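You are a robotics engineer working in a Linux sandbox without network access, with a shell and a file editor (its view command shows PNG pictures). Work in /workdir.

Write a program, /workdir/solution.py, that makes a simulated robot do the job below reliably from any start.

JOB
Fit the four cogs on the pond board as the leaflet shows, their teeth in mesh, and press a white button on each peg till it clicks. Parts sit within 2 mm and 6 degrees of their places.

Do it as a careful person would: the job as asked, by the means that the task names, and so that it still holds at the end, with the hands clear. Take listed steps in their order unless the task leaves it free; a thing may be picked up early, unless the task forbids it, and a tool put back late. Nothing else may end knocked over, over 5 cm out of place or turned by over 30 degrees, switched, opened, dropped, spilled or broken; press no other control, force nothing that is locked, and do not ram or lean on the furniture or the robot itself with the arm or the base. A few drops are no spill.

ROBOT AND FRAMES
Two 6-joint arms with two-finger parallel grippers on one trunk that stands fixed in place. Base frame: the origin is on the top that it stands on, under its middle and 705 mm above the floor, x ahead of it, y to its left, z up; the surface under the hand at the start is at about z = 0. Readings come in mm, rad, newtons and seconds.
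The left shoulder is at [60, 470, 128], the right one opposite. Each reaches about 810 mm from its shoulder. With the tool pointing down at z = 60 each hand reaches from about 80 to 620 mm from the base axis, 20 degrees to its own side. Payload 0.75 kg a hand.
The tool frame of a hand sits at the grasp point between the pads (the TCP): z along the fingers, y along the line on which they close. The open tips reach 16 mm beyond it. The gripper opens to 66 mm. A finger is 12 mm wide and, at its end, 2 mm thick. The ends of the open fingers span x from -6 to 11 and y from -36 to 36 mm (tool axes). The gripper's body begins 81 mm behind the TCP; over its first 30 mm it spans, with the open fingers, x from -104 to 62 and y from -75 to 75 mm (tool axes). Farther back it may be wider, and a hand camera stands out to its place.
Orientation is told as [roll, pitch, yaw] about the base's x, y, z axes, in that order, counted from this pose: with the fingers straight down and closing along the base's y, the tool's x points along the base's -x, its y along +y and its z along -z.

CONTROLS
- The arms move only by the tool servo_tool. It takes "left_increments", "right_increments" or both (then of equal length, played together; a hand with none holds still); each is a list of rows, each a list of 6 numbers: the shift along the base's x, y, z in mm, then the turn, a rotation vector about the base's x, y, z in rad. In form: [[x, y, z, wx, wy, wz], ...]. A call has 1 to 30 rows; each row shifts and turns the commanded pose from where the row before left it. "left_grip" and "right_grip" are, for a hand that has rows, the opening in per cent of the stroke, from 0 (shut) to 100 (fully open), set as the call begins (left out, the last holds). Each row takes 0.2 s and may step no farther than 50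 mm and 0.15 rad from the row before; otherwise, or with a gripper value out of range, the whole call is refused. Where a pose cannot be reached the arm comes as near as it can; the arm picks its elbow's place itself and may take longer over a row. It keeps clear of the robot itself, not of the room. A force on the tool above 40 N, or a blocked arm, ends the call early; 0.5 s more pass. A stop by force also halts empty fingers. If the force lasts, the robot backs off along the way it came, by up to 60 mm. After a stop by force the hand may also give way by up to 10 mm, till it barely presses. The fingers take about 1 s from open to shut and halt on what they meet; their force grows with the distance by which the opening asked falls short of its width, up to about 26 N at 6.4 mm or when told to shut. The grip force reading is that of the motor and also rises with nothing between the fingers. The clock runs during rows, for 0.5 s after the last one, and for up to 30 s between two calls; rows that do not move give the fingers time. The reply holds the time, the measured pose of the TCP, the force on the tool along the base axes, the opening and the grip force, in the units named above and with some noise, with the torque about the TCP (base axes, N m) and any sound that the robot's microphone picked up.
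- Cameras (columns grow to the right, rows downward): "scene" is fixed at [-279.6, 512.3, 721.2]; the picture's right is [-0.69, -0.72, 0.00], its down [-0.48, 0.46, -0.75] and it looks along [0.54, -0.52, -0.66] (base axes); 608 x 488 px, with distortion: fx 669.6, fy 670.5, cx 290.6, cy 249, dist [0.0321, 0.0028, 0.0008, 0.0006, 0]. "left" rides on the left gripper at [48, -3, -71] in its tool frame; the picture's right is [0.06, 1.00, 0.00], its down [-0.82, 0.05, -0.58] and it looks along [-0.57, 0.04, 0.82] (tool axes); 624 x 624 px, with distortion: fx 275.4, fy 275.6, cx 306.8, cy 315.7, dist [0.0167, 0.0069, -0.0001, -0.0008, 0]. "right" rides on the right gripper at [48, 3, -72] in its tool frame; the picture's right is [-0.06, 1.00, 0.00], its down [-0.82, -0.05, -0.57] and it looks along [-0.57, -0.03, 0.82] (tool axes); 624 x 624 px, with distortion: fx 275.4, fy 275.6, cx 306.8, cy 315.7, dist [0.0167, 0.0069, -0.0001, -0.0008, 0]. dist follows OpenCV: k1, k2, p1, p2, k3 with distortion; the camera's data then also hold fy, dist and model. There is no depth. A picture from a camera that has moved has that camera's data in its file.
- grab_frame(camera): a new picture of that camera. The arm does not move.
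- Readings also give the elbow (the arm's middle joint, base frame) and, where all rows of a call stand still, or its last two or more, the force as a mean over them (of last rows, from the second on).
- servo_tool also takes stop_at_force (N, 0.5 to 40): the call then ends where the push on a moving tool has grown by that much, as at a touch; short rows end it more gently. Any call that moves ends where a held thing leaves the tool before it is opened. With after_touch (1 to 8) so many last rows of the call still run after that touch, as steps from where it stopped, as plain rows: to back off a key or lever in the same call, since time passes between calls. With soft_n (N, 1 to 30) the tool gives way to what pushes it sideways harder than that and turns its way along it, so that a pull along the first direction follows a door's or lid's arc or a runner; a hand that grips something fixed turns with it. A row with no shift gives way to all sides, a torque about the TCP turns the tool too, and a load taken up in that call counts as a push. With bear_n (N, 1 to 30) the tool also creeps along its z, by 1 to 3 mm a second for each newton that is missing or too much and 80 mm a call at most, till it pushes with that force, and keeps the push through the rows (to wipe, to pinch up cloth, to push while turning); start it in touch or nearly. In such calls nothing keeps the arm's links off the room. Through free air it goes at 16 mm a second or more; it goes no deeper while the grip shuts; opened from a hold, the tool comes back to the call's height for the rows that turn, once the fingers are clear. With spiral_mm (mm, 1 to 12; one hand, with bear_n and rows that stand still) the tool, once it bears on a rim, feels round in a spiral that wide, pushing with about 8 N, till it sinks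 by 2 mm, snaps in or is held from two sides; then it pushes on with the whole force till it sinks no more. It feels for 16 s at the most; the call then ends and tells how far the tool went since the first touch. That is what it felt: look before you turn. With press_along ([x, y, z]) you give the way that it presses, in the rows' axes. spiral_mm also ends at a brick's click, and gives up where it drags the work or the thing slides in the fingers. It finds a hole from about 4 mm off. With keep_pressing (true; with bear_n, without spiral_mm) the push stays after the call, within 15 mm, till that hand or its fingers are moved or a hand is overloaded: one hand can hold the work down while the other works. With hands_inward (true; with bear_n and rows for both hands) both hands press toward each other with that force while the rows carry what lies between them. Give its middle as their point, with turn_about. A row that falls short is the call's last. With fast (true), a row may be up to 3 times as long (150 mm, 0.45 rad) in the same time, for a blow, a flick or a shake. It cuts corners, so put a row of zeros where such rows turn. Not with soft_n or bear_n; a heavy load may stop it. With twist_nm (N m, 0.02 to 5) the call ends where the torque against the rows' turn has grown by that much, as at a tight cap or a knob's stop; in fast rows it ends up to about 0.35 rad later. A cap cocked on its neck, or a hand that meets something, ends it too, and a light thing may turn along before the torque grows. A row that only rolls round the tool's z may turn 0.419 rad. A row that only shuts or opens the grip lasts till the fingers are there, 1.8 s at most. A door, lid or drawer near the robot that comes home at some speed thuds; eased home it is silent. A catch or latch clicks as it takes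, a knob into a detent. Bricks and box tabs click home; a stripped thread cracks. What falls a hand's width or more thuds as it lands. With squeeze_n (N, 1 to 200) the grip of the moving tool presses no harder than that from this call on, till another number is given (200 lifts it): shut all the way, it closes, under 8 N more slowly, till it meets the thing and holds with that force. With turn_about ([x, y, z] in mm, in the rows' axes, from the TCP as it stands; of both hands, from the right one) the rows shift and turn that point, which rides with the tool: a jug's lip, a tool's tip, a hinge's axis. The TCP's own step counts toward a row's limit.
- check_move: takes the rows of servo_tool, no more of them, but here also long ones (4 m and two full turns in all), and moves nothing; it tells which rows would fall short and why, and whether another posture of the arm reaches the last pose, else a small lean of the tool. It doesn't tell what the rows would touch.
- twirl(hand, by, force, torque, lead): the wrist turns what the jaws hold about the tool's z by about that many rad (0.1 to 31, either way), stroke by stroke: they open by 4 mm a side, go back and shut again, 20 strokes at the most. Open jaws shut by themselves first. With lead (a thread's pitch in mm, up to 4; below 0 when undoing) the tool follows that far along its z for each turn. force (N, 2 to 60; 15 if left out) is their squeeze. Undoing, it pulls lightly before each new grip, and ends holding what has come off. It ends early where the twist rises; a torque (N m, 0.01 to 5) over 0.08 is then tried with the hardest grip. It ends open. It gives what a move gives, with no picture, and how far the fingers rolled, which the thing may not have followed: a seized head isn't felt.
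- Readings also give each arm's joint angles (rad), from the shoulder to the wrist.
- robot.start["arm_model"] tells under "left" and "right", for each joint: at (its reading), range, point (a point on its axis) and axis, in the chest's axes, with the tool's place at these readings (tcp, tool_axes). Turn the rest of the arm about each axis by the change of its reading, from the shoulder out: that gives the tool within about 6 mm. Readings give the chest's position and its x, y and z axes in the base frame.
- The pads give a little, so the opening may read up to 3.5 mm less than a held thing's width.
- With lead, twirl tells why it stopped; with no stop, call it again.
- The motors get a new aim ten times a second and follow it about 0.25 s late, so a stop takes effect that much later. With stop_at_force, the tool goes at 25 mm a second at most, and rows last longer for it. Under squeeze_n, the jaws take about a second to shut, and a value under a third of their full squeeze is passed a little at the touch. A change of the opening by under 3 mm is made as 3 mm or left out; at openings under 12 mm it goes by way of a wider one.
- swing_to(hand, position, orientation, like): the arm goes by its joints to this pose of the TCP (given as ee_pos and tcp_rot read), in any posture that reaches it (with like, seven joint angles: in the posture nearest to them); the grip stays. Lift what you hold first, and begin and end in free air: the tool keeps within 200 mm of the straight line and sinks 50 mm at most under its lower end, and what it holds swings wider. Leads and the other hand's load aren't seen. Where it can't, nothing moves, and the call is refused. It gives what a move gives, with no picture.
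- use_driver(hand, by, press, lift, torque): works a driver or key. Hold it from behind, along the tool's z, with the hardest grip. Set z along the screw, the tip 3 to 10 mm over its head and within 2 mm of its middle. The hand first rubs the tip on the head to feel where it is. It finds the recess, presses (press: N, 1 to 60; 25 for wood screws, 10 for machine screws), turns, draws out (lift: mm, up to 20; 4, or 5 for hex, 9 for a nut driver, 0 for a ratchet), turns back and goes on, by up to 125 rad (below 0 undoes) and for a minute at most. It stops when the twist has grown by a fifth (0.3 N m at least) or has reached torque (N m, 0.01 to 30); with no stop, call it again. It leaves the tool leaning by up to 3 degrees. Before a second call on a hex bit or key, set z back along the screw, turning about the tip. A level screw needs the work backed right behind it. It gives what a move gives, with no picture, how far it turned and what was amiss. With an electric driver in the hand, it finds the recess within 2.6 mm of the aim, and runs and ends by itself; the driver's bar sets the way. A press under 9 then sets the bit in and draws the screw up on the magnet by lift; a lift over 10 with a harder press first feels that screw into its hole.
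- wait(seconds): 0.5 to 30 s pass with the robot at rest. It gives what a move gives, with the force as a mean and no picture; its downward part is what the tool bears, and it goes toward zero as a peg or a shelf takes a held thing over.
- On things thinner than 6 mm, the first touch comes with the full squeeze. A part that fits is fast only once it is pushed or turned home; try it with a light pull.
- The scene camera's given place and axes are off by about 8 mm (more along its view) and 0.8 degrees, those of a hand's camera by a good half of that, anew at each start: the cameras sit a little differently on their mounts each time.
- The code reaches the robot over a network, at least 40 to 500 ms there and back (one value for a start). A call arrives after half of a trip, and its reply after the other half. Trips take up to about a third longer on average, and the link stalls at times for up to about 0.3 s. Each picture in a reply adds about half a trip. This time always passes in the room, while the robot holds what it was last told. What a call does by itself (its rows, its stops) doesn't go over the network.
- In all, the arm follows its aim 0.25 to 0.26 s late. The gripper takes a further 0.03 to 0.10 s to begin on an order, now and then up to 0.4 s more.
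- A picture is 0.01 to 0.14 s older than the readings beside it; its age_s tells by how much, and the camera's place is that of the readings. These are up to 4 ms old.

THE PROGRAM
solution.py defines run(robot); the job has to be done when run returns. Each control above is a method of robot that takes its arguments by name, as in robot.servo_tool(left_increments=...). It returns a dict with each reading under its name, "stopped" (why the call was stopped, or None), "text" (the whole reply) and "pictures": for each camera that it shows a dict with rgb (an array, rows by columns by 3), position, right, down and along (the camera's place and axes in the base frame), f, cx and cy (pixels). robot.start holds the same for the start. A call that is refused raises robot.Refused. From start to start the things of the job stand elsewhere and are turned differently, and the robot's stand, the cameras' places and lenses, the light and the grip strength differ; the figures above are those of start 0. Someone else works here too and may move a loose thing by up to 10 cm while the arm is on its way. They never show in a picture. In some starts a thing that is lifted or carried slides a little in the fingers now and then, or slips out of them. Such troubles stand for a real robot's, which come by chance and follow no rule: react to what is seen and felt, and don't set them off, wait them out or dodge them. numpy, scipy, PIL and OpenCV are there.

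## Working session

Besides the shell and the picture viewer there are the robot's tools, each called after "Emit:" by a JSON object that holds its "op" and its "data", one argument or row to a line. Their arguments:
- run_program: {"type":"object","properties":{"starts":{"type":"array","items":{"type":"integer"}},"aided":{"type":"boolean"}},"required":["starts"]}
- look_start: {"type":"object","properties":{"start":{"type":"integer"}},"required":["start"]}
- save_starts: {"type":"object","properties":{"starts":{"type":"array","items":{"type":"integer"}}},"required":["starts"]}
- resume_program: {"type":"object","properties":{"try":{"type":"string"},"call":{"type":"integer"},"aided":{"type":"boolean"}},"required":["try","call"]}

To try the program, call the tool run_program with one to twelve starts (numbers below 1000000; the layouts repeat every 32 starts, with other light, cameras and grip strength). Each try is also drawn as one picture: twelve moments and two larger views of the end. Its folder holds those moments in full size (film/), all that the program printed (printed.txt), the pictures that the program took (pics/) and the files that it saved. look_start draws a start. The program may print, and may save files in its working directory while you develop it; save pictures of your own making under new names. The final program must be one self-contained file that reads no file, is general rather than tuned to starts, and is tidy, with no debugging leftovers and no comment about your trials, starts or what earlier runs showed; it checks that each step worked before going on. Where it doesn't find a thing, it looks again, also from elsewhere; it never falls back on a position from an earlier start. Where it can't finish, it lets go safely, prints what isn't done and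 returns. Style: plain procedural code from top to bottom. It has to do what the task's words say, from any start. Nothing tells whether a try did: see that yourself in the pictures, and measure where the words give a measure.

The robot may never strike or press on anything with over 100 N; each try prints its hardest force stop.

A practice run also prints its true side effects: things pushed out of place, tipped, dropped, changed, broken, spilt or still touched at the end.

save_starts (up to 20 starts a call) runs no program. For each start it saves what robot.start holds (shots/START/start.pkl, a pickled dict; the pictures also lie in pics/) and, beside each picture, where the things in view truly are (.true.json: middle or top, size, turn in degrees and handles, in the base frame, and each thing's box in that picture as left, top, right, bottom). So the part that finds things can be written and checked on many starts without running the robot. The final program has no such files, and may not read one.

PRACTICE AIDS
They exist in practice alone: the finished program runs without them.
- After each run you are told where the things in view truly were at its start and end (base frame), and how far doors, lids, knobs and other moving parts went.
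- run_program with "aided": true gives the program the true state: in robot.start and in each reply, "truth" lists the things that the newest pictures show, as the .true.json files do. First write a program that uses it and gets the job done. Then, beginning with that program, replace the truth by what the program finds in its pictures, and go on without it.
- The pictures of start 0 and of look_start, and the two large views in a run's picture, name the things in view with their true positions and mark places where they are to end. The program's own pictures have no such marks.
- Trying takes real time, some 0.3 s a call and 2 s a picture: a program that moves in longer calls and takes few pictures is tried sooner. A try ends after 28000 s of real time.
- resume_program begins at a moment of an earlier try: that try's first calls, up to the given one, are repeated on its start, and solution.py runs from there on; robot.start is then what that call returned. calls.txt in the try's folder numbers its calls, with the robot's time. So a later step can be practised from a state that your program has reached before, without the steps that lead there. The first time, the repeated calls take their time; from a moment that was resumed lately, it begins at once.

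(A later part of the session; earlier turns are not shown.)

Emit:
{"op": "run_program", "data": {
  "starts": [207,208,210,211,212,213],
  "aided": true
}}

```text
start 207: the program ran to its end; ended at 828 s after 665 calls; force stops 0; side effects: none; picture: runs/018_start207/film.png
truly, at the start (base frame, mm): cog board middle [270.0, 59.0, 26.0], turned -16.0 degrees; red cog middle [329.0, 350.0, 20.0], turned 80.0 degrees; yellow cog middle [255.0, -143.0, 18.0], turned 23.0 degrees; blue cog middle [345.0, -183.0, 18.0], turned 67.0 degrees; green cog middle [338.0, 235.0, 18.0], turned 42.0 degrees; peg button middle [243.0, 340.0, 15.0], turned -90.0 degrees; peg button middle [247.0, 280.0, 15.0], turned -90.0 degrees; peg button middle [253.0, 220.0, 15.0], turned -90.0 degrees; peg button middle [265.0, -217.0, 15.0], turned -87.0 degrees; wooden play tray middle [298.0, -173.0, 7.0], turned -87.0 degrees; leaflet middle [548.0, -8.0, 133.0], turned -83.0 degrees; wooden play tray middle [293.0, 310.0, 7.0], turned -90.0 degrees; green stacking ring middle [365.0, -315.0, 9.0], turned -90.0 degrees; yellow stacking ring middle [500.0, -325.0, 61.0], turned -90.0 degrees; orange stacking ring middle [500.0, -325.0, 43.0], turned -90.0 degrees; red stacking ring middle [500.0, -325.0, 25.0], turned -90.0 degrees
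truly, at the end (base frame, mm): cog board middle [269.0, 59.0, 26.0], turned -16.0 degrees; red cog middle [215.0, 67.0, 33.0], turned -19.0 degrees; yellow cog middle [270.0, 82.0, 31.0], turned 26.0 degrees; blue cog middle [291.0, 38.0, 31.0], turned 93.0 degrees; green cog middle [335.0, 67.0, 31.0], turned 8.0 degrees; peg button middle [270.0, 82.0, 53.0], turned -119.0 degrees; peg button middle [335.0, 68.0, 53.0], turned 51.0 degrees; peg button middle [215.0, 66.0, 53.0], turned -124.0 degrees; peg button middle [291.0, 38.0, 53.0], turned -54.0 degrees; blue stacking ring middle [285.0, -370.0, 9.0], turned -90.0 degrees; wooden play tray middle [296.0, 319.0, 7.0], turned -92.0 degrees; red cube block middle [330.0, -440.0, 16.0], turned -90.0 degrees; blue cylinder block middle [308.0, -493.0, 19.0], turned -73.0 degrees; green stacking ring middle [365.0, -315.0, 9.0], turned -90.0 degrees; yellow triangle block middle [335.0, -543.0, 19.0], turned -56.0 degrees; teal fish ball middle [478.0, 384.0, 52.0], turned -90.0 degrees
truly, parts that move: left birch drawer slides from 0 (shut) to 304 (open) mm: 0 at the start, 0 to 0 on the way, 0 at the end; shape sorter lid turns from 0 (shut) to 115 (open) degrees: -0 at the start, -0 to -0 on the way, -0 at the end; top grey drawer slides from 0 (shut) to 296 (open) mm: 0 at the start, 0 to 0 on the way, 0 at the end
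The red part: the move was stopped.
The yellow part: the move was stopped.
The blue part: the move was stopped.
The white part: the move was stopped.
The white part: the fingers met something.
All four cogs are in mesh, and all four buttons have clicked.

start 208: the program ran to its end; ended at 648 s after 432 calls; force stops 0; side effects: none; picture: runs/018_start208/film.png
truly, at the start (base frame, mm): cog board middle [335.0, 101.0, 26.0], turned -92.0 degrees; red cog middle [318.0, 433.0, 20.0], turned 79.0 degrees; yellow cog middle [251.0, -94.0, 18.0], turned 24.0 degrees; blue cog middle [341.0, -132.0, 18.0], turned 68.0 degrees; green cog middle [325.0, 318.0, 18.0], turned 41.0 degrees; peg button middle [232.0, 425.0, 15.0], turned -91.0 degrees; peg button middle [235.0, 365.0, 15.0], turned -91.0 degrees; peg button middle [240.0, 305.0, 15.0], turned -91.0 degrees; peg button middle [262.0, -167.0, 15.0], turned -86.0 degrees; wooden play tray middle [295.0, -123.0, 7.0], turned -86.0 degrees; teal fish ball middle [478.0, 434.0, 52.0], turned -90.0 degrees; wooden play tray middle [281.0, 394.0, 7.0], turned -91.0 degrees; leaflet middle [569.0, 78.0, 133.0], turned -88.0 degrees; green and orange spiky ball middle [579.0, 419.0, 59.0], turned 11.0 degrees; clear scalloped dish middle [531.0, 458.0, 15.0], turned -90.0 degrees; pink and blue spiky ball middle [535.0, 519.0, 59.0], turned 13.0 degrees
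truly, at the end (base frame, mm): cog board middle [335.0, 101.0, 26.0], turned -92.0 degrees; red cog middle [329.0, 155.0, 33.0], turned -93.0 degrees; yellow cog middle [357.0, 106.0, 31.0], turned 16.0 degrees; blue cog middle [320.0, 75.0, 31.0], turned 94.0 degrees; green cog middle [357.0, 72.0, 43.0], turned 31.0 degrees; peg button middle [232.0, 425.0, 15.0], turned -91.0 degrees; peg button middle [235.0, 365.0, 15.0], turned -91.0 degrees; peg button middle [240.0, 305.0, 15.0], turned -91.0 degrees; peg button middle [262.0, -167.0, 15.0], turned -86.0 degrees; red cube block middle [330.0, -390.0, 16.0], turned -90.0 degrees; blue cylinder block middle [308.0, -443.0, 19.0], turned -73.0 degrees; blue stacking ring middle [285.0, -320.0, 9.0], turned -90.0 degrees; wooden play tray middle [281.0, 394.0, 7.0], turned -91.0 degrees; yellow triangle block middle [335.0, -493.0, 19.0], turned -56.0 degrees; green stacking ring middle [365.0, -265.0, 9.0], turned -90.0 degrees; shape sorter lid middle [463.0, -465.0, 89.0], turned to -0.0 degrees (shut 0.0, open 115.0)
truly, parts that move: shape sorter lid turns from 0 (shut) to 115 (open) degrees: -0 at the start, -0 to -0 on the way, -0 at the end
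The yellow part: the move was stopped.
The blue part: the move was stopped.
The green part: the move was stopped.
The green part: the fingers met something.
The green part: the fingers met something.
The green part: the fingers met something.
The green part: the fingers met something.
The green part: the fingers met something.
The green part: the fingers met something.
The green part: the part is not where it was seen.
The green part: the part is not where it was seen.
The green part: the part is not where it was seen.
The green part: the fingers met something.
The green part: the part is not where it was seen.
Stopped: the green part could not be fitted. Not done: the green cog, the button on the red cog's peg, the button on the yellow cog's peg, the button on the blue cog's peg, the button on the green cog's peg.

start 210: the program ran to its end; ended at 824 s after 613 calls; force stops 0; side effects: none; picture: runs/018_start210/film.png
truly, at the start (base frame, mm): cog board middle [306.0, 48.0, 26.0], turned -152.0 degrees; red cog middle [317.0, 370.0, 20.0], turned 76.0 degrees; yellow cog middle [251.0, -143.0, 18.0], turned 20.0 degrees; blue cog middle [339.0, -187.0, 18.0], turned 64.0 degrees; green cog middle [317.0, 255.0, 18.0], turned 38.0 degrees; peg button middle [230.0, 367.0, 15.0], turned -94.0 degrees; peg button middle [230.0, 307.0, 15.0], turned -94.0 degrees; peg button middle [231.0, 247.0, 15.0], turned -94.0 degrees; peg button middle [257.0, -217.0, 15.0], turned -90.0 degrees; wooden play tray middle [293.0, -175.0, 7.0], turned -90.0 degrees; wooden play tray middle [278.0, 333.0, 7.0], turned -94.0 degrees; teal fish ball middle [478.0, 384.0, 52.0], turned -90.0 degrees; leaflet middle [595.0, 0.0, 133.0], turned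 -87.0 degrees; green stacking ring middle [365.0, -315.0, 9.0], turned -90.0 degrees; green and orange spiky ball middle [579.0, 369.0, 59.0], turned 11.0 degrees; yellow stacking ring middle [500.0, -325.0, 61.0], turned -90.0 degrees
truly, at the end (base frame, mm): cog board middle [306.0, 48.0, 26.0], turned -152.0 degrees; red cog middle [350.0, 80.0, 33.0], turned -152.0 degrees; yellow cog middle [322.0, 31.0, 31.0], turned 63.0 degrees; blue cog middle [276.0, 47.0, 31.0], turned 88.0 degrees; green cog middle [265.0, -4.0, 31.0], turned -9.0 degrees; peg button middle [276.0, 48.0, 53.0], turned -126.0 degrees; peg button middle [350.0, 80.0, 53.0], turned -126.0 degrees; peg button middle [322.0, 31.0, 53.0], turned 145.0 degrees; peg button middle [265.0, -4.0, 53.0], turned -56.0 degrees; blue stacking ring middle [285.0, -370.0, 9.0], turned -90.0 degrees; wooden play tray middle [278.0, 330.0, 7.0], turned -94.0 degrees; red cube block middle [330.0, -440.0, 16.0], turned -90.0 degrees; green stacking ring middle [365.0, -315.0, 9.0], turned -90.0 degrees; blue cylinder block middle [308.0, -493.0, 19.0], turned -73.0 degrees; yellow triangle block middle [335.0, -543.0, 19.0], turned -56.0 degrees; shape sorter lid middle [463.0, -515.0, 89.0], turned to -0.0 degrees (shut 0.0, open 115.0)
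truly, parts that move: left birch drawer slides from 0 (shut) to 304 (open) mm: 0 at the start, 0 to 0 on the way, 0 at the end; shape sorter lid turns from 0 (shut) to 115 (open) degrees: -0 at the start, -0 to -0 on the way, -0 at the end
The red part: the move was stopped.
The green part: the move was stopped.
The white part: the move was stopped.
The white part: the move was stopped.
The white part: the fingers met something.
The white part: it is not seen in the fingers.
All four cogs are in mesh, and all four buttons have clicked.

start 211: the program ran to its end; ended at 1033 s after 852 calls; force stops 1, the hardest at 55 N; side effects: none; picture: runs/018_start211/film.png
truly, at the start (base frame, mm): cog board middle [251.0, 68.0, 26.0], turned 3.0 degrees; red cog middle [334.0, 363.0, 20.0], turned 79.0 degrees; yellow cog middle [249.0, -133.0, 18.0], turned 36.0 degrees; blue cog middle [346.0, -151.0, 18.0], turned 80.0 degrees; green cog middle [341.0, 248.0, 18.0], turned 41.0 degrees; peg button middle [248.0, 354.0, 15.0], turned -91.0 degrees; peg button middle [251.0, 294.0, 15.0], turned -91.0 degrees; peg button middle [256.0, 234.0, 15.0], turned -91.0 degrees; peg button middle [276.0, -203.0, 15.0], turned -74.0 degrees; wooden play tray middle [299.0, -152.0, 7.0], turned -74.0 degrees; leaflet middle [585.0, 12.0, 133.0], turned -95.0 degrees; wooden play tray middle [298.0, 323.0, 7.0], turned -91.0 degrees; green stacking ring middle [365.0, -315.0, 9.0], turned -90.0 degrees; yellow stacking ring middle [500.0, -325.0, 61.0], turned -90.0 degrees; orange stacking ring middle [500.0, -325.0, 43.0], turned -90.0 degrees; teal fish ball middle [478.0, 384.0, 52.0], turned -90.0 degrees
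truly, at the end (base frame, mm): cog board middle [300.0, 69.0, 26.0], turned 22.0 degrees; red cog middle [253.0, 41.0, 33.0], turned 18.0 degrees; yellow cog middle [286.0, 87.0, 31.0], turned 106.0 degrees; blue cog middle [330.0, 66.0, 31.0], turned 95.0 degrees; green cog middle [346.0, 116.0, 31.0], turned 57.0 degrees; peg button middle [252.0, 65.0, 38.0], turned -112.0 degrees; peg button middle [286.0, 87.0, 53.0], turned -59.0 degrees; peg button middle [253.0, 41.0, 53.0], turned 156.0 degrees; peg button middle [310.0, 109.0, 27.0], turned -13.0 degrees; blue stacking ring middle [285.0, -370.0, 9.0], turned -90.0 degrees; wooden play tray middle [305.0, 341.0, 7.0], turned -85.0 degrees; red cube block middle [330.0, -440.0, 16.0], turned -90.0 degrees; blue cylinder block middle [308.0, -493.0, 19.0], turned -73.0 degrees; green stacking ring middle [365.0, -315.0, 9.0], turned -90.0 degrees; yellow triangle block middle [335.0, -543.0, 19.0], turned -56.0 degrees; teal fish ball middle [478.0, 384.0, 52.0], turned -90.0 degrees
truly, parts that move: shape sorter lid turns from 0 (shut) to 115 (open) degrees: -0 at the start, -0 to -0 on the way, -0 at the end; top grey drawer slides from 0 (shut) to 296 (open) mm: 0 at the start, 0 to 0 on the way, 0 at the end
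The red part: the move was stopped.
The yellow part: the move was stopped.
The blue part: the move was stopped.
The white part: the fingers met something.
The white part: the move was stopped.
The white part: the fingers met something.
The white part: the fingers met something.
The white part: it does not sit on its peg.
The white part: the fingers met something.
The white part: the fingers met something.
The white part: the part is not where it was seen.
The white part: the fingers met something.
The white part: the fingers met something.
The white part: the board is not in sight.
The white part: the fingers met something.
The white part: the fingers met something.
The white part: the part is not where it was seen.
The white part: the board is not in sight.
Stopped: the white part could not be fitted. Not done: the button on the blue cog's peg, the button on the green cog's peg.

start 212: the program ran to its end; ended at 829 s after 653 calls; force stops 0; side effects: none; picture: runs/018_start212/film.png
truly, at the start (base frame, mm): cog board middle [316.0, 47.0, 26.0], turned -96.0 degrees; red cog middle [307.0, 363.0, 20.0], turned 83.0 degrees; yellow cog middle [249.0, -140.0, 18.0], turned 18.0 degrees; blue cog middle [336.0, -186.0, 18.0], turned 62.0 degrees; green cog middle [321.0, 249.0, 18.0], turned 45.0 degrees; peg button middle [221.0, 349.0, 15.0], turned -87.0 degrees; peg button middle [228.0, 290.0, 15.0], turned -87.0 degrees; peg button middle [237.0, 230.0, 15.0], turned -87.0 degrees; peg button middle [253.0, -214.0, 15.0], turned -92.0 degrees; wooden play tray middle [290.0, -173.0, 7.0], turned -92.0 degrees; wooden play tray middle [273.0, 322.0, 7.0], turned -87.0 degrees; green stacking ring middle [365.0, -315.0,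 9.0], turned -90.0 degrees; leaflet middle [609.0, -13.0, 133.0], turned -89.0 degrees; yellow stacking ring middle [500.0, -325.0, 61.0], turned -90.0 degrees; orange stacking ring middle [500.0, -325.0, 43.0], turned -90.0 degrees; red stacking ring middle [500.0, -325.0, 25.0], turned -90.0 degrees
truly, at the end (base frame, mm): cog board middle [316.0, 48.0, 26.0], turned -96.0 degrees; red cog middle [313.0, 102.0, 33.0], turned -86.0 degrees; yellow cog middle [338.0, 51.0, 31.0], turned -2.0 degrees; blue cog middle [298.0, 23.0, 31.0], turned 46.0 degrees; green cog middle [335.0, -15.0, 31.0], turned 15.0 degrees; peg button middle [314.0, 102.0, 53.0], turned -112.0 degrees; peg button middle [338.0, 51.0, 53.0], turned -113.0 degrees; peg button middle [299.0, 23.0, 53.0], turned 121.0 degrees; peg button middle [335.0, -15.0, 53.0], turned -67.0 degrees; blue stacking ring middle [285.0, -370.0, 9.0], turned -90.0 degrees; wooden play tray middle [273.0, 322.0, 7.0], turned -87.0 degrees; red cube block middle [330.0, -440.0, 16.0], turned -90.0 degrees; blue cylinder block middle [308.0, -493.0, 19.0], turned -73.0 degrees; green stacking ring middle [365.0, -315.0, 9.0], turned -90.0 degrees; yellow triangle block middle [335.0, -543.0, 19.0], turned -56.0 degrees; shape sorter lid middle [463.0, -515.0, 89.0], turned to -0.0 degrees (shut 0.0, open 115.0)
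truly, parts that move: shape sorter lid turns from 0 (shut) to 115 (open) degrees: -0 at the start, -0 to -0 on the way, -0 at the end
The red part: the move was stopped.
The yellow part: the move was stopped.
The yellow part: the part is not where it was seen.
The blue part: the move was stopped.
The green part: the move was stopped.
The white part: the move was stopped.
The white part: the fingers met something.
The white part: the fingers met something.
All four cogs are in mesh, and all four buttons have clicked.

start 213: the program ran to its end; ended at 990 s after 749 calls; force stops 0; side effects: none; picture: runs/018_start213/film.png
truly, at the start (base frame, mm): cog board middle [237.0, 25.0, 26.0], turned -6.0 degrees; red cog middle [324.0, 317.0, 20.0], turned 77.0 degrees; yellow cog middle [255.0, -139.0, 18.0], turned 18.0 degrees; blue cog middle [342.0, -186.0, 18.0], turned 62.0 degrees; green cog middle [326.0, 202.0, 18.0], turned 39.0 degrees; peg button middle [237.0, 312.0, 15.0], turned -93.0 degrees; peg button middle [238.0, 252.0, 15.0], turned -93.0 degrees; peg button middle [240.0, 191.0, 15.0], turned -93.0 degrees; peg button middle [259.0, -213.0, 15.0], turned -92.0 degrees; wooden play tray middle [285.0, 279.0, 7.0], turned -93.0 degrees; wooden play tray middle [296.0, -172.0, 7.0], turned -92.0 degrees; teal fish ball middle [478.0, 384.0, 52.0], turned -90.0 degrees; leaflet middle [560.0, 41.0, 133.0], turned -89.0 degrees; green and orange spiky ball middle [579.0, 369.0, 59.0], turned 11.0 degrees; green stacking ring middle [365.0, -315.0, 9.0], turned -90.0 degrees; clear scalloped dish middle [531.0, 408.0, 15.0], turned -90.0 degrees
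truly, at the end (base frame, mm): cog board middle [237.0, 25.0, 26.0], turned -6.0 degrees; red cog middle [182.0, 22.0, 33.0], turned -7.0 degrees; yellow cog middle [233.0, 48.0, 31.0], turned 30.0 degrees; blue cog middle [262.0, 8.0, 31.0], turned 131.0 degrees; green cog middle [299.0, 45.0, 31.0], turned -13.0 degrees; peg button middle [299.0, 45.0, 53.0], turned -105.0 degrees; peg button middle [233.0, 48.0, 53.0], turned -129.0 degrees; peg button middle [262.0, 9.0, 53.0], turned 73.0 degrees; peg button middle [182.0, 23.0, 53.0], turned -56.0 degrees; blue stacking ring middle [285.0, -370.0, 9.0], turned -90.0 degrees; red cube block middle [330.0, -440.0, 16.0], turned -90.0 degrees; wooden play tray middle [285.0, 279.0, 7.0], turned -93.0 degrees; green stacking ring middle [365.0, -315.0, 9.0], turned -90.0 degrees; blue cylinder block middle [308.0, -493.0, 19.0], turned -73.0 degrees; yellow triangle block middle [335.0, -543.0, 19.0], turned -56.0 degrees; teal fish ball middle [478.0, 384.0, 52.0], turned -90.0 degrees
truly, parts that move: left birch drawer slides from 0 (shut) to 304 (open) mm: 0 at the start, 0 to 0 on the way, 0 at the end; shape sorter lid turns from 0 (shut) to 115 (open) degrees: -0 at the start, -0 to -0 on the way, -0 at the end; top grey drawer slides from 0 (shut) to 296 (open) mm: 0 at the start, 0 to 0 on the way, 0 at the end
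The red part: the move was stopped.
The yellow part: the move was stopped.
The blue part: the move was stopped.
The green part: the move was stopped.
The white part: the move was stopped.
The white part: the move was stopped.
The white part: the fingers met something.
The white part: the fingers met something.
The white part: the fingers met something.
All four cogs are in mesh, and all four buttons have clicked.
```

```bash
cd /workdir; for s in 207 208 210 211 212 213; do echo == $s; grep -E "STAND UP|STOPPED|DROP|part:|descent|=====|angle" runs/018_start$s/notes.txt | cut -c1-170; done
```

```text
== 207
[40] ===== red left red 0 [343.15 346.9    4.93]
[48] descent [-1.07 -0.67 -1.33] [1.9, -0.8, 3.9]
[57] DROP red 0.85 [([232.0, 110.0, 32.0], 0)]
The red part: the move was stopped.
[64] ===== red left red 0 [239.22 114.7   19.29]
[74] descent [-0.74  0.31 -0.48] [2.0, -2.4, 4.0]
[94] ===== yellow right yellow 0 [ 260.14 -148.21    2.65]
[108] descent [-0.35  0.62  0.9 ] [0.2, 0.9, 4.0]
[117] DROP yellow 0.98 [([256.0, 17.0, 34.0], 128)]
The yellow part: the move was stopped.
[125] ===== yellow left yellow 0 [268.94   3.35  41.34]
[133] STAND UP 129.57 to 60.0 29.96 [ 0.32 -0.55 -0.77] [ 0.19  0.46 -0.87] [335.6  345.51  57.88]
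[138] descent [-1.56 -0.79 -0.46] [-3.8, 8.5, 2.2]
[158] descent [-0.2  -0.4  -0.07] [2.1, -0.2, 4.0]
[179] ===== blue right blue 0 [ 351.02 -189.05    3.48]
[191] descent [-0.3   0.28  0.79] [0.5, 1.5, 4.2]
[200] DROP blue 0.05 [([344.0, -171.0, 18.0], 0)]
The blue part: the move was stopped.
[207] ===== blue right blue 0 [ 349.99 -177.59    4.19]
[218] descent [-1.4  -0.1   1.37] [1.3, 0.2, 3.0]
[240] ===== green left green 0 [342.07 242.36   6.83]
[254] descent [ 1.34 -1.23 -0.33] [0.9, -1.6, 3.7]
[280] angle red -3.36
[283] angle yellow 6.29
[290] descent [-0.22 -0.31  1.1 ] [1.8, -1.4, 3.6]
[298] angle yellow 1.99
[302] angle blue -4.06
[308] descent [-0.02  2.74  0.32] [1.7, -2.7, 3.3]
[318] angle blue -2.09
[322] angle green 5.01
[328] descent [-0.44  0.65 -0.33] [2.0, -2.3, 4.1]
[338] angle green -0.16
[338] ===== white left red 0 [251.52 283.42   5.2 ]
[350] descent [ 1.11  1.53 -0.58] [1.4, -1.2, 4.9]
[359] DROP white 0.95 [([243.0, 340.0, 15.0], 0), ([220.0, 158.0, 9.0], 90), ([253.0, 220.0, 15.0], 0)]
The white part: the move was stopped.
[366] ===== white left red 0 [258.94 222.54   5.73]
[377] descent [ 0.69  0.16 -0.47] [0.6, -1.2, 3.9]
[428] ===== white left yellow 0 [247.43 346.87   5.28]
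[439] descent [-0.81  0.07 -0.34] [1.0, -0.6, 5.5]
[489] ===== white left green 0 [226.12 152.37   7.82]
[494] STAND UP 86.15 to 26.15 78.97 [-0.08 -0.41 -0.91] [ 0.45 -0.36 -0.82] [343.25 242.54  33.82]
[500] STOPPED stopped in row 8 (left hand): the force on the tool changed by as much as was asked; the commanded pose now lies on the row's line, as far along as the tool
[500] descent [0.55 0.9  5.5 ] [-2.4, -0.2, -0.9]
The white part: the fingers met something.
[509] ===== white right blue 0 [ 268.75 -223.06    4.96]
[523] descent [-1.11  0.68  1.36] [0.7, 1.9, 3.6]
[568] ===== white left green 0 [225.13 153.58   3.76]
[575] STAND UP 98.88 to 33.88 75.6 [-0.11 -0.41 -0.91] [ 0.5  -0.4  -0.77] [342.46 243.18  34.01]
[581] descent [ 1.3  -3.36  2.14] [-2.3, 2.9, 4.3]
[609] descent [-0.1  -1.01  0.59] [1.8, -0.5, 4.1]
== 208
[41] ===== red left red 0 [313.8  435.97   4.73]
[50] descent [-0.21  0.03  0.36] [0.7, 0.4, 4.6]
[71] ===== yellow left yellow 0 [244.74 -91.05   5.95]
[82] descent [-0.82  3.99 -3.06] [0.7, -3.7, 6.0]
[95] DROP yellow 0.05 [([257.0, -86.0, 18.0], 0)]
The yellow part: the move was stopped.
[104] ===== yellow left yellow 0 [254.29 -86.25   4.93]
[116] descent [ 1.81  1.99 -0.74] [1.5, -5.0, 3.6]
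[140] ===== blue right blue 0 [ 336.13 -130.15    6.04]
[154] descent [ 1.57 -0.6  -0.54] [0.5, 1.7, 4.2]
[163] DROP blue 0.03 [([341.0, -125.0, 18.0], 0)]
The blue part: the move was stopped.
[170] ===== blue right blue 0 [ 334.81 -124.38    5.97]
[180] descent [ 0.01 -1.79 -0.97] [0.7, 1.7, 3.3]
[207] ===== green left green 0 [323.49 317.05   3.92]
[219] descent [ 0.2   0.89 -0.93] [2.2, -2.2, 13.3]
[228] DROP green 0.87 [([357.0, 72.0, 43.0], 39)]
The green part: the move was stopped.
[235] ===== green left green 0 [349.08  76.79  34.73]
[245] STOPPED stopped in row 2 (left hand): the force on the tool changed by as much as was asked; the commanded pose now lies on the row's line, as far along as the tool
[245] descent [ 8.45 -8.32 17.87] [-10.8, 16.2, -3.1]
The green part: the fingers met something.
[254] ===== green left green 0 [349.06  77.06  35.01]
[266] STOPPED stopped in row 3 (left hand): the force on the tool changed by as much as was asked; the commanded pose now lies on the row's line, as far along as the tool
[266] descent [ 8.26 -8.56 18.64] [-9.7, 12.1, -2.7]
The green part: the fingers met something.
[274] ===== green left green 0 [349.17  77.75  34.87]
[286] STOPPED stopped in row 2 (left hand): the force on the tool changed by as much as was asked; the commanded pose now lies on the row's line, as far along as the tool
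[286] descent [ 9.62 -8.11 13.2 ] [-10.6, 12.1, -2.7]
The green part: the fingers met something.
[295] ===== green left green 0 [349.68  78.01  35.15]
[307] STOPPED stopped in row 2 (left hand): the force on the tool changed by as much as was asked; the commanded pose now lies on the row's line, as far along as the tool
[307] descent [ 6.96 -8.15 11.65] [-4.1, 6.9, -1.4]
The green part: the fingers met something.
[316] ===== green left green 0 [348.85  77.03  34.96]
[328] STOPPED stopped in row 4 (left hand): the force on the tool changed by as much as was asked; the commanded pose now lies on the row's line, as far along as the tool
[328] descent [  7.9  -10.21  17.62] [-12.0, 11.7, -3.3]
The green part: the fingers met something.
[337] ===== green left green 0 [349.81  78.34  35.47]
[350] STOPPED stopped in row 2 (left hand): the force on the tool changed by as much as was asked; the commanded pose now lies on the row's line, as far along as the tool
[350] descent [  8.95 -10.47  15.61] [-5.3, 10.7, -2.5]
The green part: the fingers met something.
[358] ===== green left green 0 [348.87  76.48  35.14]
The green part: the part is not where it was seen.
[372] ===== green left green 0 [350.15  78.03  34.89]
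The green part: the part is not where it was seen.
[386] ===== green left green 0 [350.41  78.34  35.13]
The green part: the part is not where it was seen.
[400] ===== green left green 0 [350.44  78.57  35.53]
[412] STOPPED stopped in row 2 (left hand): the force on the tool changed by as much as was asked; the commanded pose now lies on the row's line, as far along as the tool
[412] descent [ 7.95 -9.27 16.88] [-7.2, 14.4, -3.0]
The green part: the fingers met something.
[420] ===== green left green 0 [348.96  76.48  35.23]
The green part: the part is not where it was seen.
== 210
[40] ===== red left red 0 [318.77 364.6    3.73]
[52] descent [-0.14  0.51  1.44] [0.6, -0.5, 3.6]
[61] DROP red 0.69 [([336.0, 250.0, 39.0], 35)]
The red part: the move was stopped.
[68] ===== red left red 0 [325.11 248.28  29.14]
[80] descent [-1.43 -0.96  0.48] [7.7, -4.0, -2.2]
[100] ===== yellow right yellow 0 [ 243.68 -147.02    4.88]
[114] descent [ 0.5  -1.53 -1.35] [-0.2, 1.6, 3.9]
[139] ===== blue right blue 0 [ 332.1  -193.08    5.57]
[150] descent [-0.74 -1.08 -0.6 ] [0.6, 1.7, 3.5]
[175] ===== green left green 0 [315.76 246.29   7.91]
[189] descent [-0.93 -0.27  1.51] [1.3, 0.1, 3.7]
[198] DROP green 0.05 [([318.0, 240.0, 18.0], 0)]
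The green part: the move was stopped.
[205] ===== green left green 0 [315.13 235.21   5.46]
[217] descent [-2.98  0.16  0.03] [0.2, -0.5, 3.5]
[245] angle red -0.14
[248] angle yellow -1.35
[251] angle blue 0.55
[254] angle green -0.46
[254] ===== white left blue 0 [226.31 303.33   4.44]
[265] descent [-0.14 -1.15 -0.  ] [0.9, 0.0, 3.9]
[275] DROP white 0.04 [([231.0, 367.0, 15.0], 0), ([227.0, 295.0, 15.0], 0), ([232.0, 246.0, 15.0], 0), ([257.0, -217.0, 15.0], 0)]
The white part: the move was stopped.
[282] ===== white left blue 0 [229.45 364.17   5.74]
[291] descent [ 0.33  0.33 -0.32] [-1.0, -0.9, 4.6]
[345] ===== white right green 0 [ 248.92 -222.      4.67]
[358] descent [ 1.42 -0.2   0.78] [0.7, 0.0, 3.8]
[413] ===== white left red 0 [227.95 242.96   4.9 ]
[426] descent [ 0.9   1.69 -0.31] [0.6, -0.3, 3.9]
[435] DROP white 0.16 [([227.0, 295.0, 15.0], 0), ([252.0, 217.0, 15.0], 0)]
The white part: the move was stopped.
[442] ===== white left red 0 [225.11 292.68   4.79]
[454] descent [ 0.12  0.07 -0.42] [0.9, -0.2, 4.5]
[508] ===== white left yellow 0 [247.78 213.7    4.51]
[519] STOPPED stopped in row 9 (left hand): the force on the tool changed by as much as was asked; the commanded pose now lies on the row's line, as far along as the tool
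[519] descent [2.71 0.35 5.9 ] [-0.5, 0.7, 0.3]
The white part: the fingers met something.
[526] ===== white left yellow 0 [247.59 213.13   4.88]
[537] descent [0.32 1.05 1.25] [0.0, -0.4, 5.4]
The white part: it is not seen in the fingers.
[554] ===== white left yellow 0 [247.97 212.03   2.79]
[566] descent [-1.17  0.21 -1.  ] [-0.1, -0.4, 3.5]
== 211
[40] ===== red left red 0 [342.63 357.92   4.75]
[48] descent [-1.91 -0.31 -1.31] [1.9, -0.9, 3.2]
[57] DROP red 0.44 [([285.0, 239.0, 30.0], 16)]
The red part: the move was stopped.
[64] ===== red left red 0 [269.68 235.61  17.66]
[75] descent [-0.52  0.36 -1.79] [-0.2, 1.3, 2.6]
[98] ===== yellow right yellow 0 [ 234.16 -134.25    5.79]
[113] descent [-1.99 -0.68 -0.78] [0.5, 0.3, 3.6]
[122] DROP yellow 0.78 [([249.0, 41.0, 36.0], 19)]
The yellow part: the move was stopped.
[130] ===== yellow left yellow 0 [247.43  37.38  25.67]
[144] descent [ 0.02  2.19 -0.82] [1.2, -1.7, 2.9]
[169] ===== blue right blue 0 [ 344.57 -158.18    6.94]
[184] descent [-1.02 -0.01  2.08] [1.4, 1.2, 3.2]
[193] DROP blue 0.85 [([292.0, 17.0, 30.0], 0)]
The blue part: the move was stopped.
[200] ===== blue left blue 0 [292.69  10.65  18.13]
[215] descent [-1.95  1.22  1.27] [0.4, -1.8, 3.6]
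[239] ===== green left green 0 [350.79 242.93   5.39]
[252] descent [-1.41 -0.04 -1.65] [1.7, -1.1, 10.4]
[279] angle red 1.03
[282] angle yellow -2.16
[285] angle blue 0.7
[288] angle green -0.93
[288] ===== white left yellow 0 [244.59 237.4    3.75]
[300] descent [0.1  1.15 5.13] [-1.4, 2.5, 13.5]
The white part: the fingers met something.
[307] ===== white left yellow 0 [239.36 295.3    4.98]
[319] descent [0.73 0.92 0.46] [0.4, -0.5, 3.5]
[401] ===== white left red 0 [237.33 354.15   5.97]
[410] descent [-0.58 -0.52  0.16] [1.5, -0.8, 4.7]
[419] DROP white 0.92 [([202.0, 81.0, 38.0], 0), ([264.0, 212.0, 15.0], 0), ([276.0, -203.0, 15.0], 0)]
The white part: the move was stopped.
[426] ===== white left red 0 [253.95 214.55   3.27]
[437] STOPPED stopped in row 10 (left hand): the force on the tool changed by as much as was asked; the commanded pose now lies on the row's line, as far along as the too
[437] descent [-0.59  0.67  5.21] [-0.4, 2.8, 5.4]
The white part: the fingers met something.
[444] ===== white left red 0 [251.71 211.43   4.76]
[455] descent [-0.37 -0.86 -0.02] [0.2, -0.1, 3.3]
[502] ===== white left green 0 [190.09  80.53  25.87]
[521] STOPPED stopped in row 2 (left hand): the force on the tool passed its limit at 55 N (the readings are from after the stop); the commanded pose is now the measured 
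[521] descent [-0.01 -3.29 30.15] [0.6, 0.2, 0.3]
The white part: the fingers met something.
[528] ===== white right blue 0 [ 272.22 -207.49    4.94]
[541] descent [ 0.69  0.59 -0.95] [1.7, -0.9, 3.7]
The white part: it does not sit on its peg.
[638] ===== white left green 0 [279.16 104.29  22.12]
[646] STAND UP 88.0 to 25.73 -98.25 [ 0.08  0.57 -0.82] [ 0.5  -0.41 -0.77] [329.05 249.65  30.9 ]
[656] STOPPED stopped in row 10 (left hand): the force on the tool changed by as much as was asked; the commanded pose now lies on the row's line, as far along as the too
[656] descent [-1.18 -4.93 12.17] [0.3, -2.7, 0.9]
The white part: the fingers met something.
[665] ===== white left green 0 [287.15 106.95  24.57]
[670] STAND UP 83.23 to 67.17 -51.5 [-0.31  0.39 -0.87] [ 0.39 -0.32 -0.87] [330.64 248.35  31.85]
[679] descent [ 3.08 -0.74 11.96] [4.5, -10.1, 11.7]
The white part: the fingers met something.
[688] ===== white left green 0 [197.75  57.03  42.54]
The white part: the part is not where it was seen.
[700] ===== white left green 0 [281.9  102.91  24.06]
[705] STAND UP 89.45 to 32.72 38.96 [ 0.45  0.36 -0.82] [-0.39  0.32 -0.87] [339.61 241.    27.99]
[711] descent [-3.02 -0.35  3.59] [-2.0, -3.3, 10.5]
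The white part: the fingers met something.
[720] ===== white left green 0 [282.97 102.87  22.44]
[725] STAND UP 88.06 to 25.75 -96.76 [ 0.07  0.57 -0.82] [ 0.5  -0.41 -0.77] [329.05 249.65  30.9 ]
[735] STOPPED stopped in row 10 (left hand): the force on the tool changed by as much as was asked; the commanded pose now lies on the row's line, as far along as the too
[735] descent [-0.72 -3.54 11.97] [0.3, -1.3, 3.7]
The white part: the fingers met something.
[744] ===== white left green 0 [247.54  85.42  43.15]
[756] descent [-2.67  1.48  0.12] [1.2, -1.0, 3.2]
The white part: the board is not in sight.
[776] ===== white left green 0 [222.58  59.81  43.85]
[788] STOPPED stopped in row 5 (left hand): the force on the tool changed by as much as was asked; the commanded pose now lies on the row's line, as far along as the tool
[788] descent [ 1.2   0.11 21.26] [-0.9, 4.4, -1.9]
The white part: the fingers met something.
[795] ===== white left green 0 [301.43 117.25  22.09]
[800] STAND UP 86.71 to 48.39 33.06 [ 0.48  0.31 -0.82] [-0.39  0.32 -0.87] [339.61 241.    28.46]
[805] descent [ 1.06 -1.61  4.86] [-2.2, -1.8, 8.6]
The white part: the fingers met something.
[814] ===== white left green 0 [240.94  41.63  43.94]
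The white part: the part is not where it was seen.
[820] ===== white left green 0 [242.34  42.52  42.1 ]
[832] descent [ 1.11  1.17 -0.25] [1.5, -1.7, 3.7]
The white part: the board is not in sight.
== 212
[40] ===== red left red 0 [318.08 357.59   5.87]
[49] descent [1.11 0.27 1.11] [0.5, -0.3, 4.5]
[59] DROP red 0.47 [([306.0, 304.0, 26.0], 9)]
The red part: the move was stopped.
[66] ===== red left red 0 [305.59 298.66  12.75]
[77] descent [-1.17  1.72 -0.36] [0.7, 0.6, 3.7]
[105] ===== yellow right yellow 0 [ 252.67 -140.89    5.44]
[119] descent [-0.79  0.05 -0.84] [1.0, 1.5, 3.9]
[129] DROP yellow 0.44 [([289.0, -51.0, 30.0], 0)]
The yellow part: the move was stopped.
[136] ===== yellow left yellow 0 [292.96 -56.36  18.97]
The yellow part: the part is not where it was seen.
[148] ===== yellow left yellow 0 [285.04 -52.24  18.82]
[159] descent [-1.16  0.05  0.04] [1.9, -4.9, 2.9]
[187] ===== blue right blue 0 [ 339.49 -190.04    6.33]
[202] descent [ 0.51 -0.24  0.33] [1.4, 2.4, 3.7]
[211] DROP blue 0.79 [([288.0, -19.0, 30.0], 0)]
The blue part: the move was stopped.
[218] ===== blue left blue 0 [292.16 -25.33  18.04]
[232] descent [-0.04  2.69 -0.39] [-0.2, 1.3, 3.2]
[255] ===== green left green 0 [319.01 248.93   5.59]
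[267] descent [-0.02 -0.54  1.73] [0.5, 0.3, 3.5]
[276] DROP green 0.05 [([325.0, 236.0, 18.0], 0)]
The green part: the move was stopped.
[283] ===== green left green 0 [323.79 233.66   5.45]
[296] descent [-0.3   0.14  0.52] [0.0, -0.7, 3.2]
[322] angle red 0.05
[325] angle yellow 0.1
[328] angle blue -1.33
[331] angle green 1.27
[331] ===== white left red 0 [233.67 227.54   5.15]
[342] descent [0.26 0.24 0.98] [1.0, -1.6, 3.8]
[351] DROP white 0.66 [([221.0, 350.0, 15.0], 0), ([228.0, 290.0, 15.0], 0), ([288.0, 147.0, 27.0], 0), ([253.0, -214.0, 15.0], 0)]
The white part: the move was stopped.
[358] ===== white left red 0 [219.86 351.55   2.44]
[369] descent [-0.09  0.33  0.1 ] [0.1, -1.9, 4.6]
[426] ===== white left yellow 0 [226.82 290.36   2.15]
[437] descent [-1.41  2.02 -0.54] [-1.2, 1.5, 0.7]
[482] ===== white right green 0 [ 255.68 -216.07    5.12]
[495] descent [-0.02  0.35 -1.1 ] [0.5, 1.4, 4.1]
[549] ===== white left blue 0 [285.1  145.91  18.36]
[556] STAND UP 150.8 to 77.91 -6.67 [-0.57  0.07 -0.82] [ 0.49 -0.42 -0.77] [316.89 249.92  31.07]
[562] descent [5.21 1.33 8.76] [12.9, -7.7, 4.6]
The white part: the fingers met something.
[574] ===== white left blue 0 [285.35 142.07  18.65]
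[585] STOPPED stopped in row 10 (left hand): the force on the tool changed by as much as was asked; the commanded pose now lies on the row's line, as far along as the too
[585] descent [-0.65  1.21  9.35] [-1.4, 1.5, 2.6]
The white part: the fingers met something.
[592] ===== white left blue 0 [286.67 146.7   16.08]
[603] descent [-0.1   1.37 -0.09] [0.1, -0.7, 3.0]
== 213
[40] ===== red left red 0 [343.87 304.31   6.03]
[48] descent [ 0.51 -0.74  0.48] [1.0, -1.1, 4.7]
[59] DROP red 0.89 [([194.0, 66.0, 33.0], 1)]
The red part: the move was stopped.
[66] ===== red left red 0 [195.43  70.33  19.4 ]
[76] descent [-0.22  1.11  0.27] [0.5, -1.5, 3.7]
[99] ===== yellow right yellow 0 [ 263.81 -145.78    4.97]
[114] descent [-1.08  0.23  0.91] [1.4, 1.5, 4.3]
[123] DROP yellow 0.96 [([225.0, -13.0, 34.0], 128)]
The yellow part: the move was stopped.
[130] ===== yellow left yellow 0 [239.97 -30.67  41.35]
[138] STAND UP 129.82 to 60.0 27.6 [ 0.3  -0.57 -0.77] [ 0.25  0.43 -0.87] [320.63 311.94  54.96]
[144] descent [ 0.16 -0.15  1.46] [-2.1, 6.7, 1.5]
[166] descent [ 1.22 -0.29 -0.22] [0.1, 0.1, 4.4]
[186] ===== blue right blue 0 [ 349.93 -195.81    5.29]
[200] descent [-0.86 -1.37 -0.72] [-0.4, -0.4, 3.4]
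[209] DROP blue 0.89 [([271.0, -15.0, 47.0], 42)]
The blue part: the move was stopped.
[216] ===== blue right blue 0 [279.35 -17.6   38.79]
[226] descent [ 1.41 -1.77 -0.7 ] [-5.1, -7.2, 2.2]
[248] ===== green left green 0 [327.31 209.01   5.47]
[260] descent [-0.85  0.87 -0.5 ] [-1.2, 1.6, 13.4]
[269] DROP green 0.74 [([307.0, 86.0, 30.0], 0)]
The green part: the move was stopped.
[276] ===== green left green 0 [308.67  91.41  17.  ]
[287] descent [ 1.02  1.48 -0.59] [0.9, -1.1, 8.4]
[318] angle red -1.05
[321] angle yellow -0.49
[324] angle blue 0.22
[327] angle green -1.02
[327] ===== white left yellow 0 [241.11 199.35   4.29]
[342] descent [-0.07  1.65 -0.31] [0.5, -0.9, 4.1]
[355] DROP white 0.41 [([237.0, 310.0, 15.0], 0), ([238.0, 250.0, 15.0], 0), ([258.0, 126.0, 9.0], 162), ([259.0, -213.0, 15.0], 0)]
The white part: the move was stopped.
[362] ===== white left yellow 0 [236.34 257.     5.47]
[373] descent [-0.77 -1.65  0.28] [0.1, -0.4, 4.3]
[434] ===== white left red 0 [235.64 318.13   4.85]
[445] descent [1.71 0.04 1.18] [-0.3, -1.1, 4.4]
[454] DROP white 0.77 [([198.0, 90.0, 27.0], 0), ([258.0, 126.0, 9.0], 162), ([259.0, -213.0, 15.0], 0)]
The white part: the move was stopped.
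[461] ===== white right red 0 [ 265.81 -220.97    4.77]
[475] descent [0.3  1.43 0.59] [0.7, 0.1, 3.6]
[520] ===== white left green 0 [261.17 134.4    8.03]
[527] STAND UP 161.87 to 98.11 -4.61 [-0.42  0.03 -0.91] [ 0.46 -0.45 -0.77] [322.49 209.58  29.23]
[533] STOPPED stopped in row 9 (left hand): the force on the tool changed by as much as was asked; the commanded pose now lies on the row's line, as far along as the tool
[533] descent [ 2.07 -4.78  7.69] [-1.5, 2.3, 0.2]
The white part: the fingers met something.
[542] ===== white left green 0 [256.48 130.9    7.38]
[547] STAND UP 162.38 to 109.02 -113.54 [-0.26 -0.59 -0.77] [-0.35  0.35 -0.87] [332.18 199.96  26.2 ]
[554] descent [ 3.25 -2.56  6.34] [-3.4, 6.2, 10.4]
The white part: the fingers met something.
[563] ===== white left green 0 [197.42  93.8   17.33]
[575] descent [ 2.01  1.8  -1.18] [0.2, -0.5, 3.3]
[623] ===== white left blue 0 [258.48 131.96  13.47]
[628] STAND UP 159.13 to 94.13 -6.19 [-0.42  0.05 -0.91] [ 0.46 -0.45 -0.77] [322.49 209.58  29.  ]
[634] STOPPED stopped in row 10 (left hand): the force on the tool changed by as much as was asked; the commanded pose now lies on the row's line, as far along as the too
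[634] descent [-0.99 -4.65  5.83] [-0.8, 0.7, 0.0]
The white part: the fingers met something.
[643] ===== white left blue 0 [256.17 130.91  10.22]
[648] STAND UP 160.94 to 116.09 -96.27 [ 0.03  0.26 -0.97] [ 0.46 -0.45 -0.77] [322.49 209.58  29.68]
[653] descent [ 0.82 -1.82  1.88] [0.8, -4.7, 11.4]
[674] STAND UP 68.64 to 23.64 -49.83 [-0.17  0.2  -0.97] [ 0.35 -0.35 -0.87] [323.95 208.14  31.15]
[679] descent [-0.07 -0.15 -1.44] [1.0, -1.1, 3.7]
[702] descent [ 1.89 -0.03 -1.87] [0.1, -1.1, 4.1]
```

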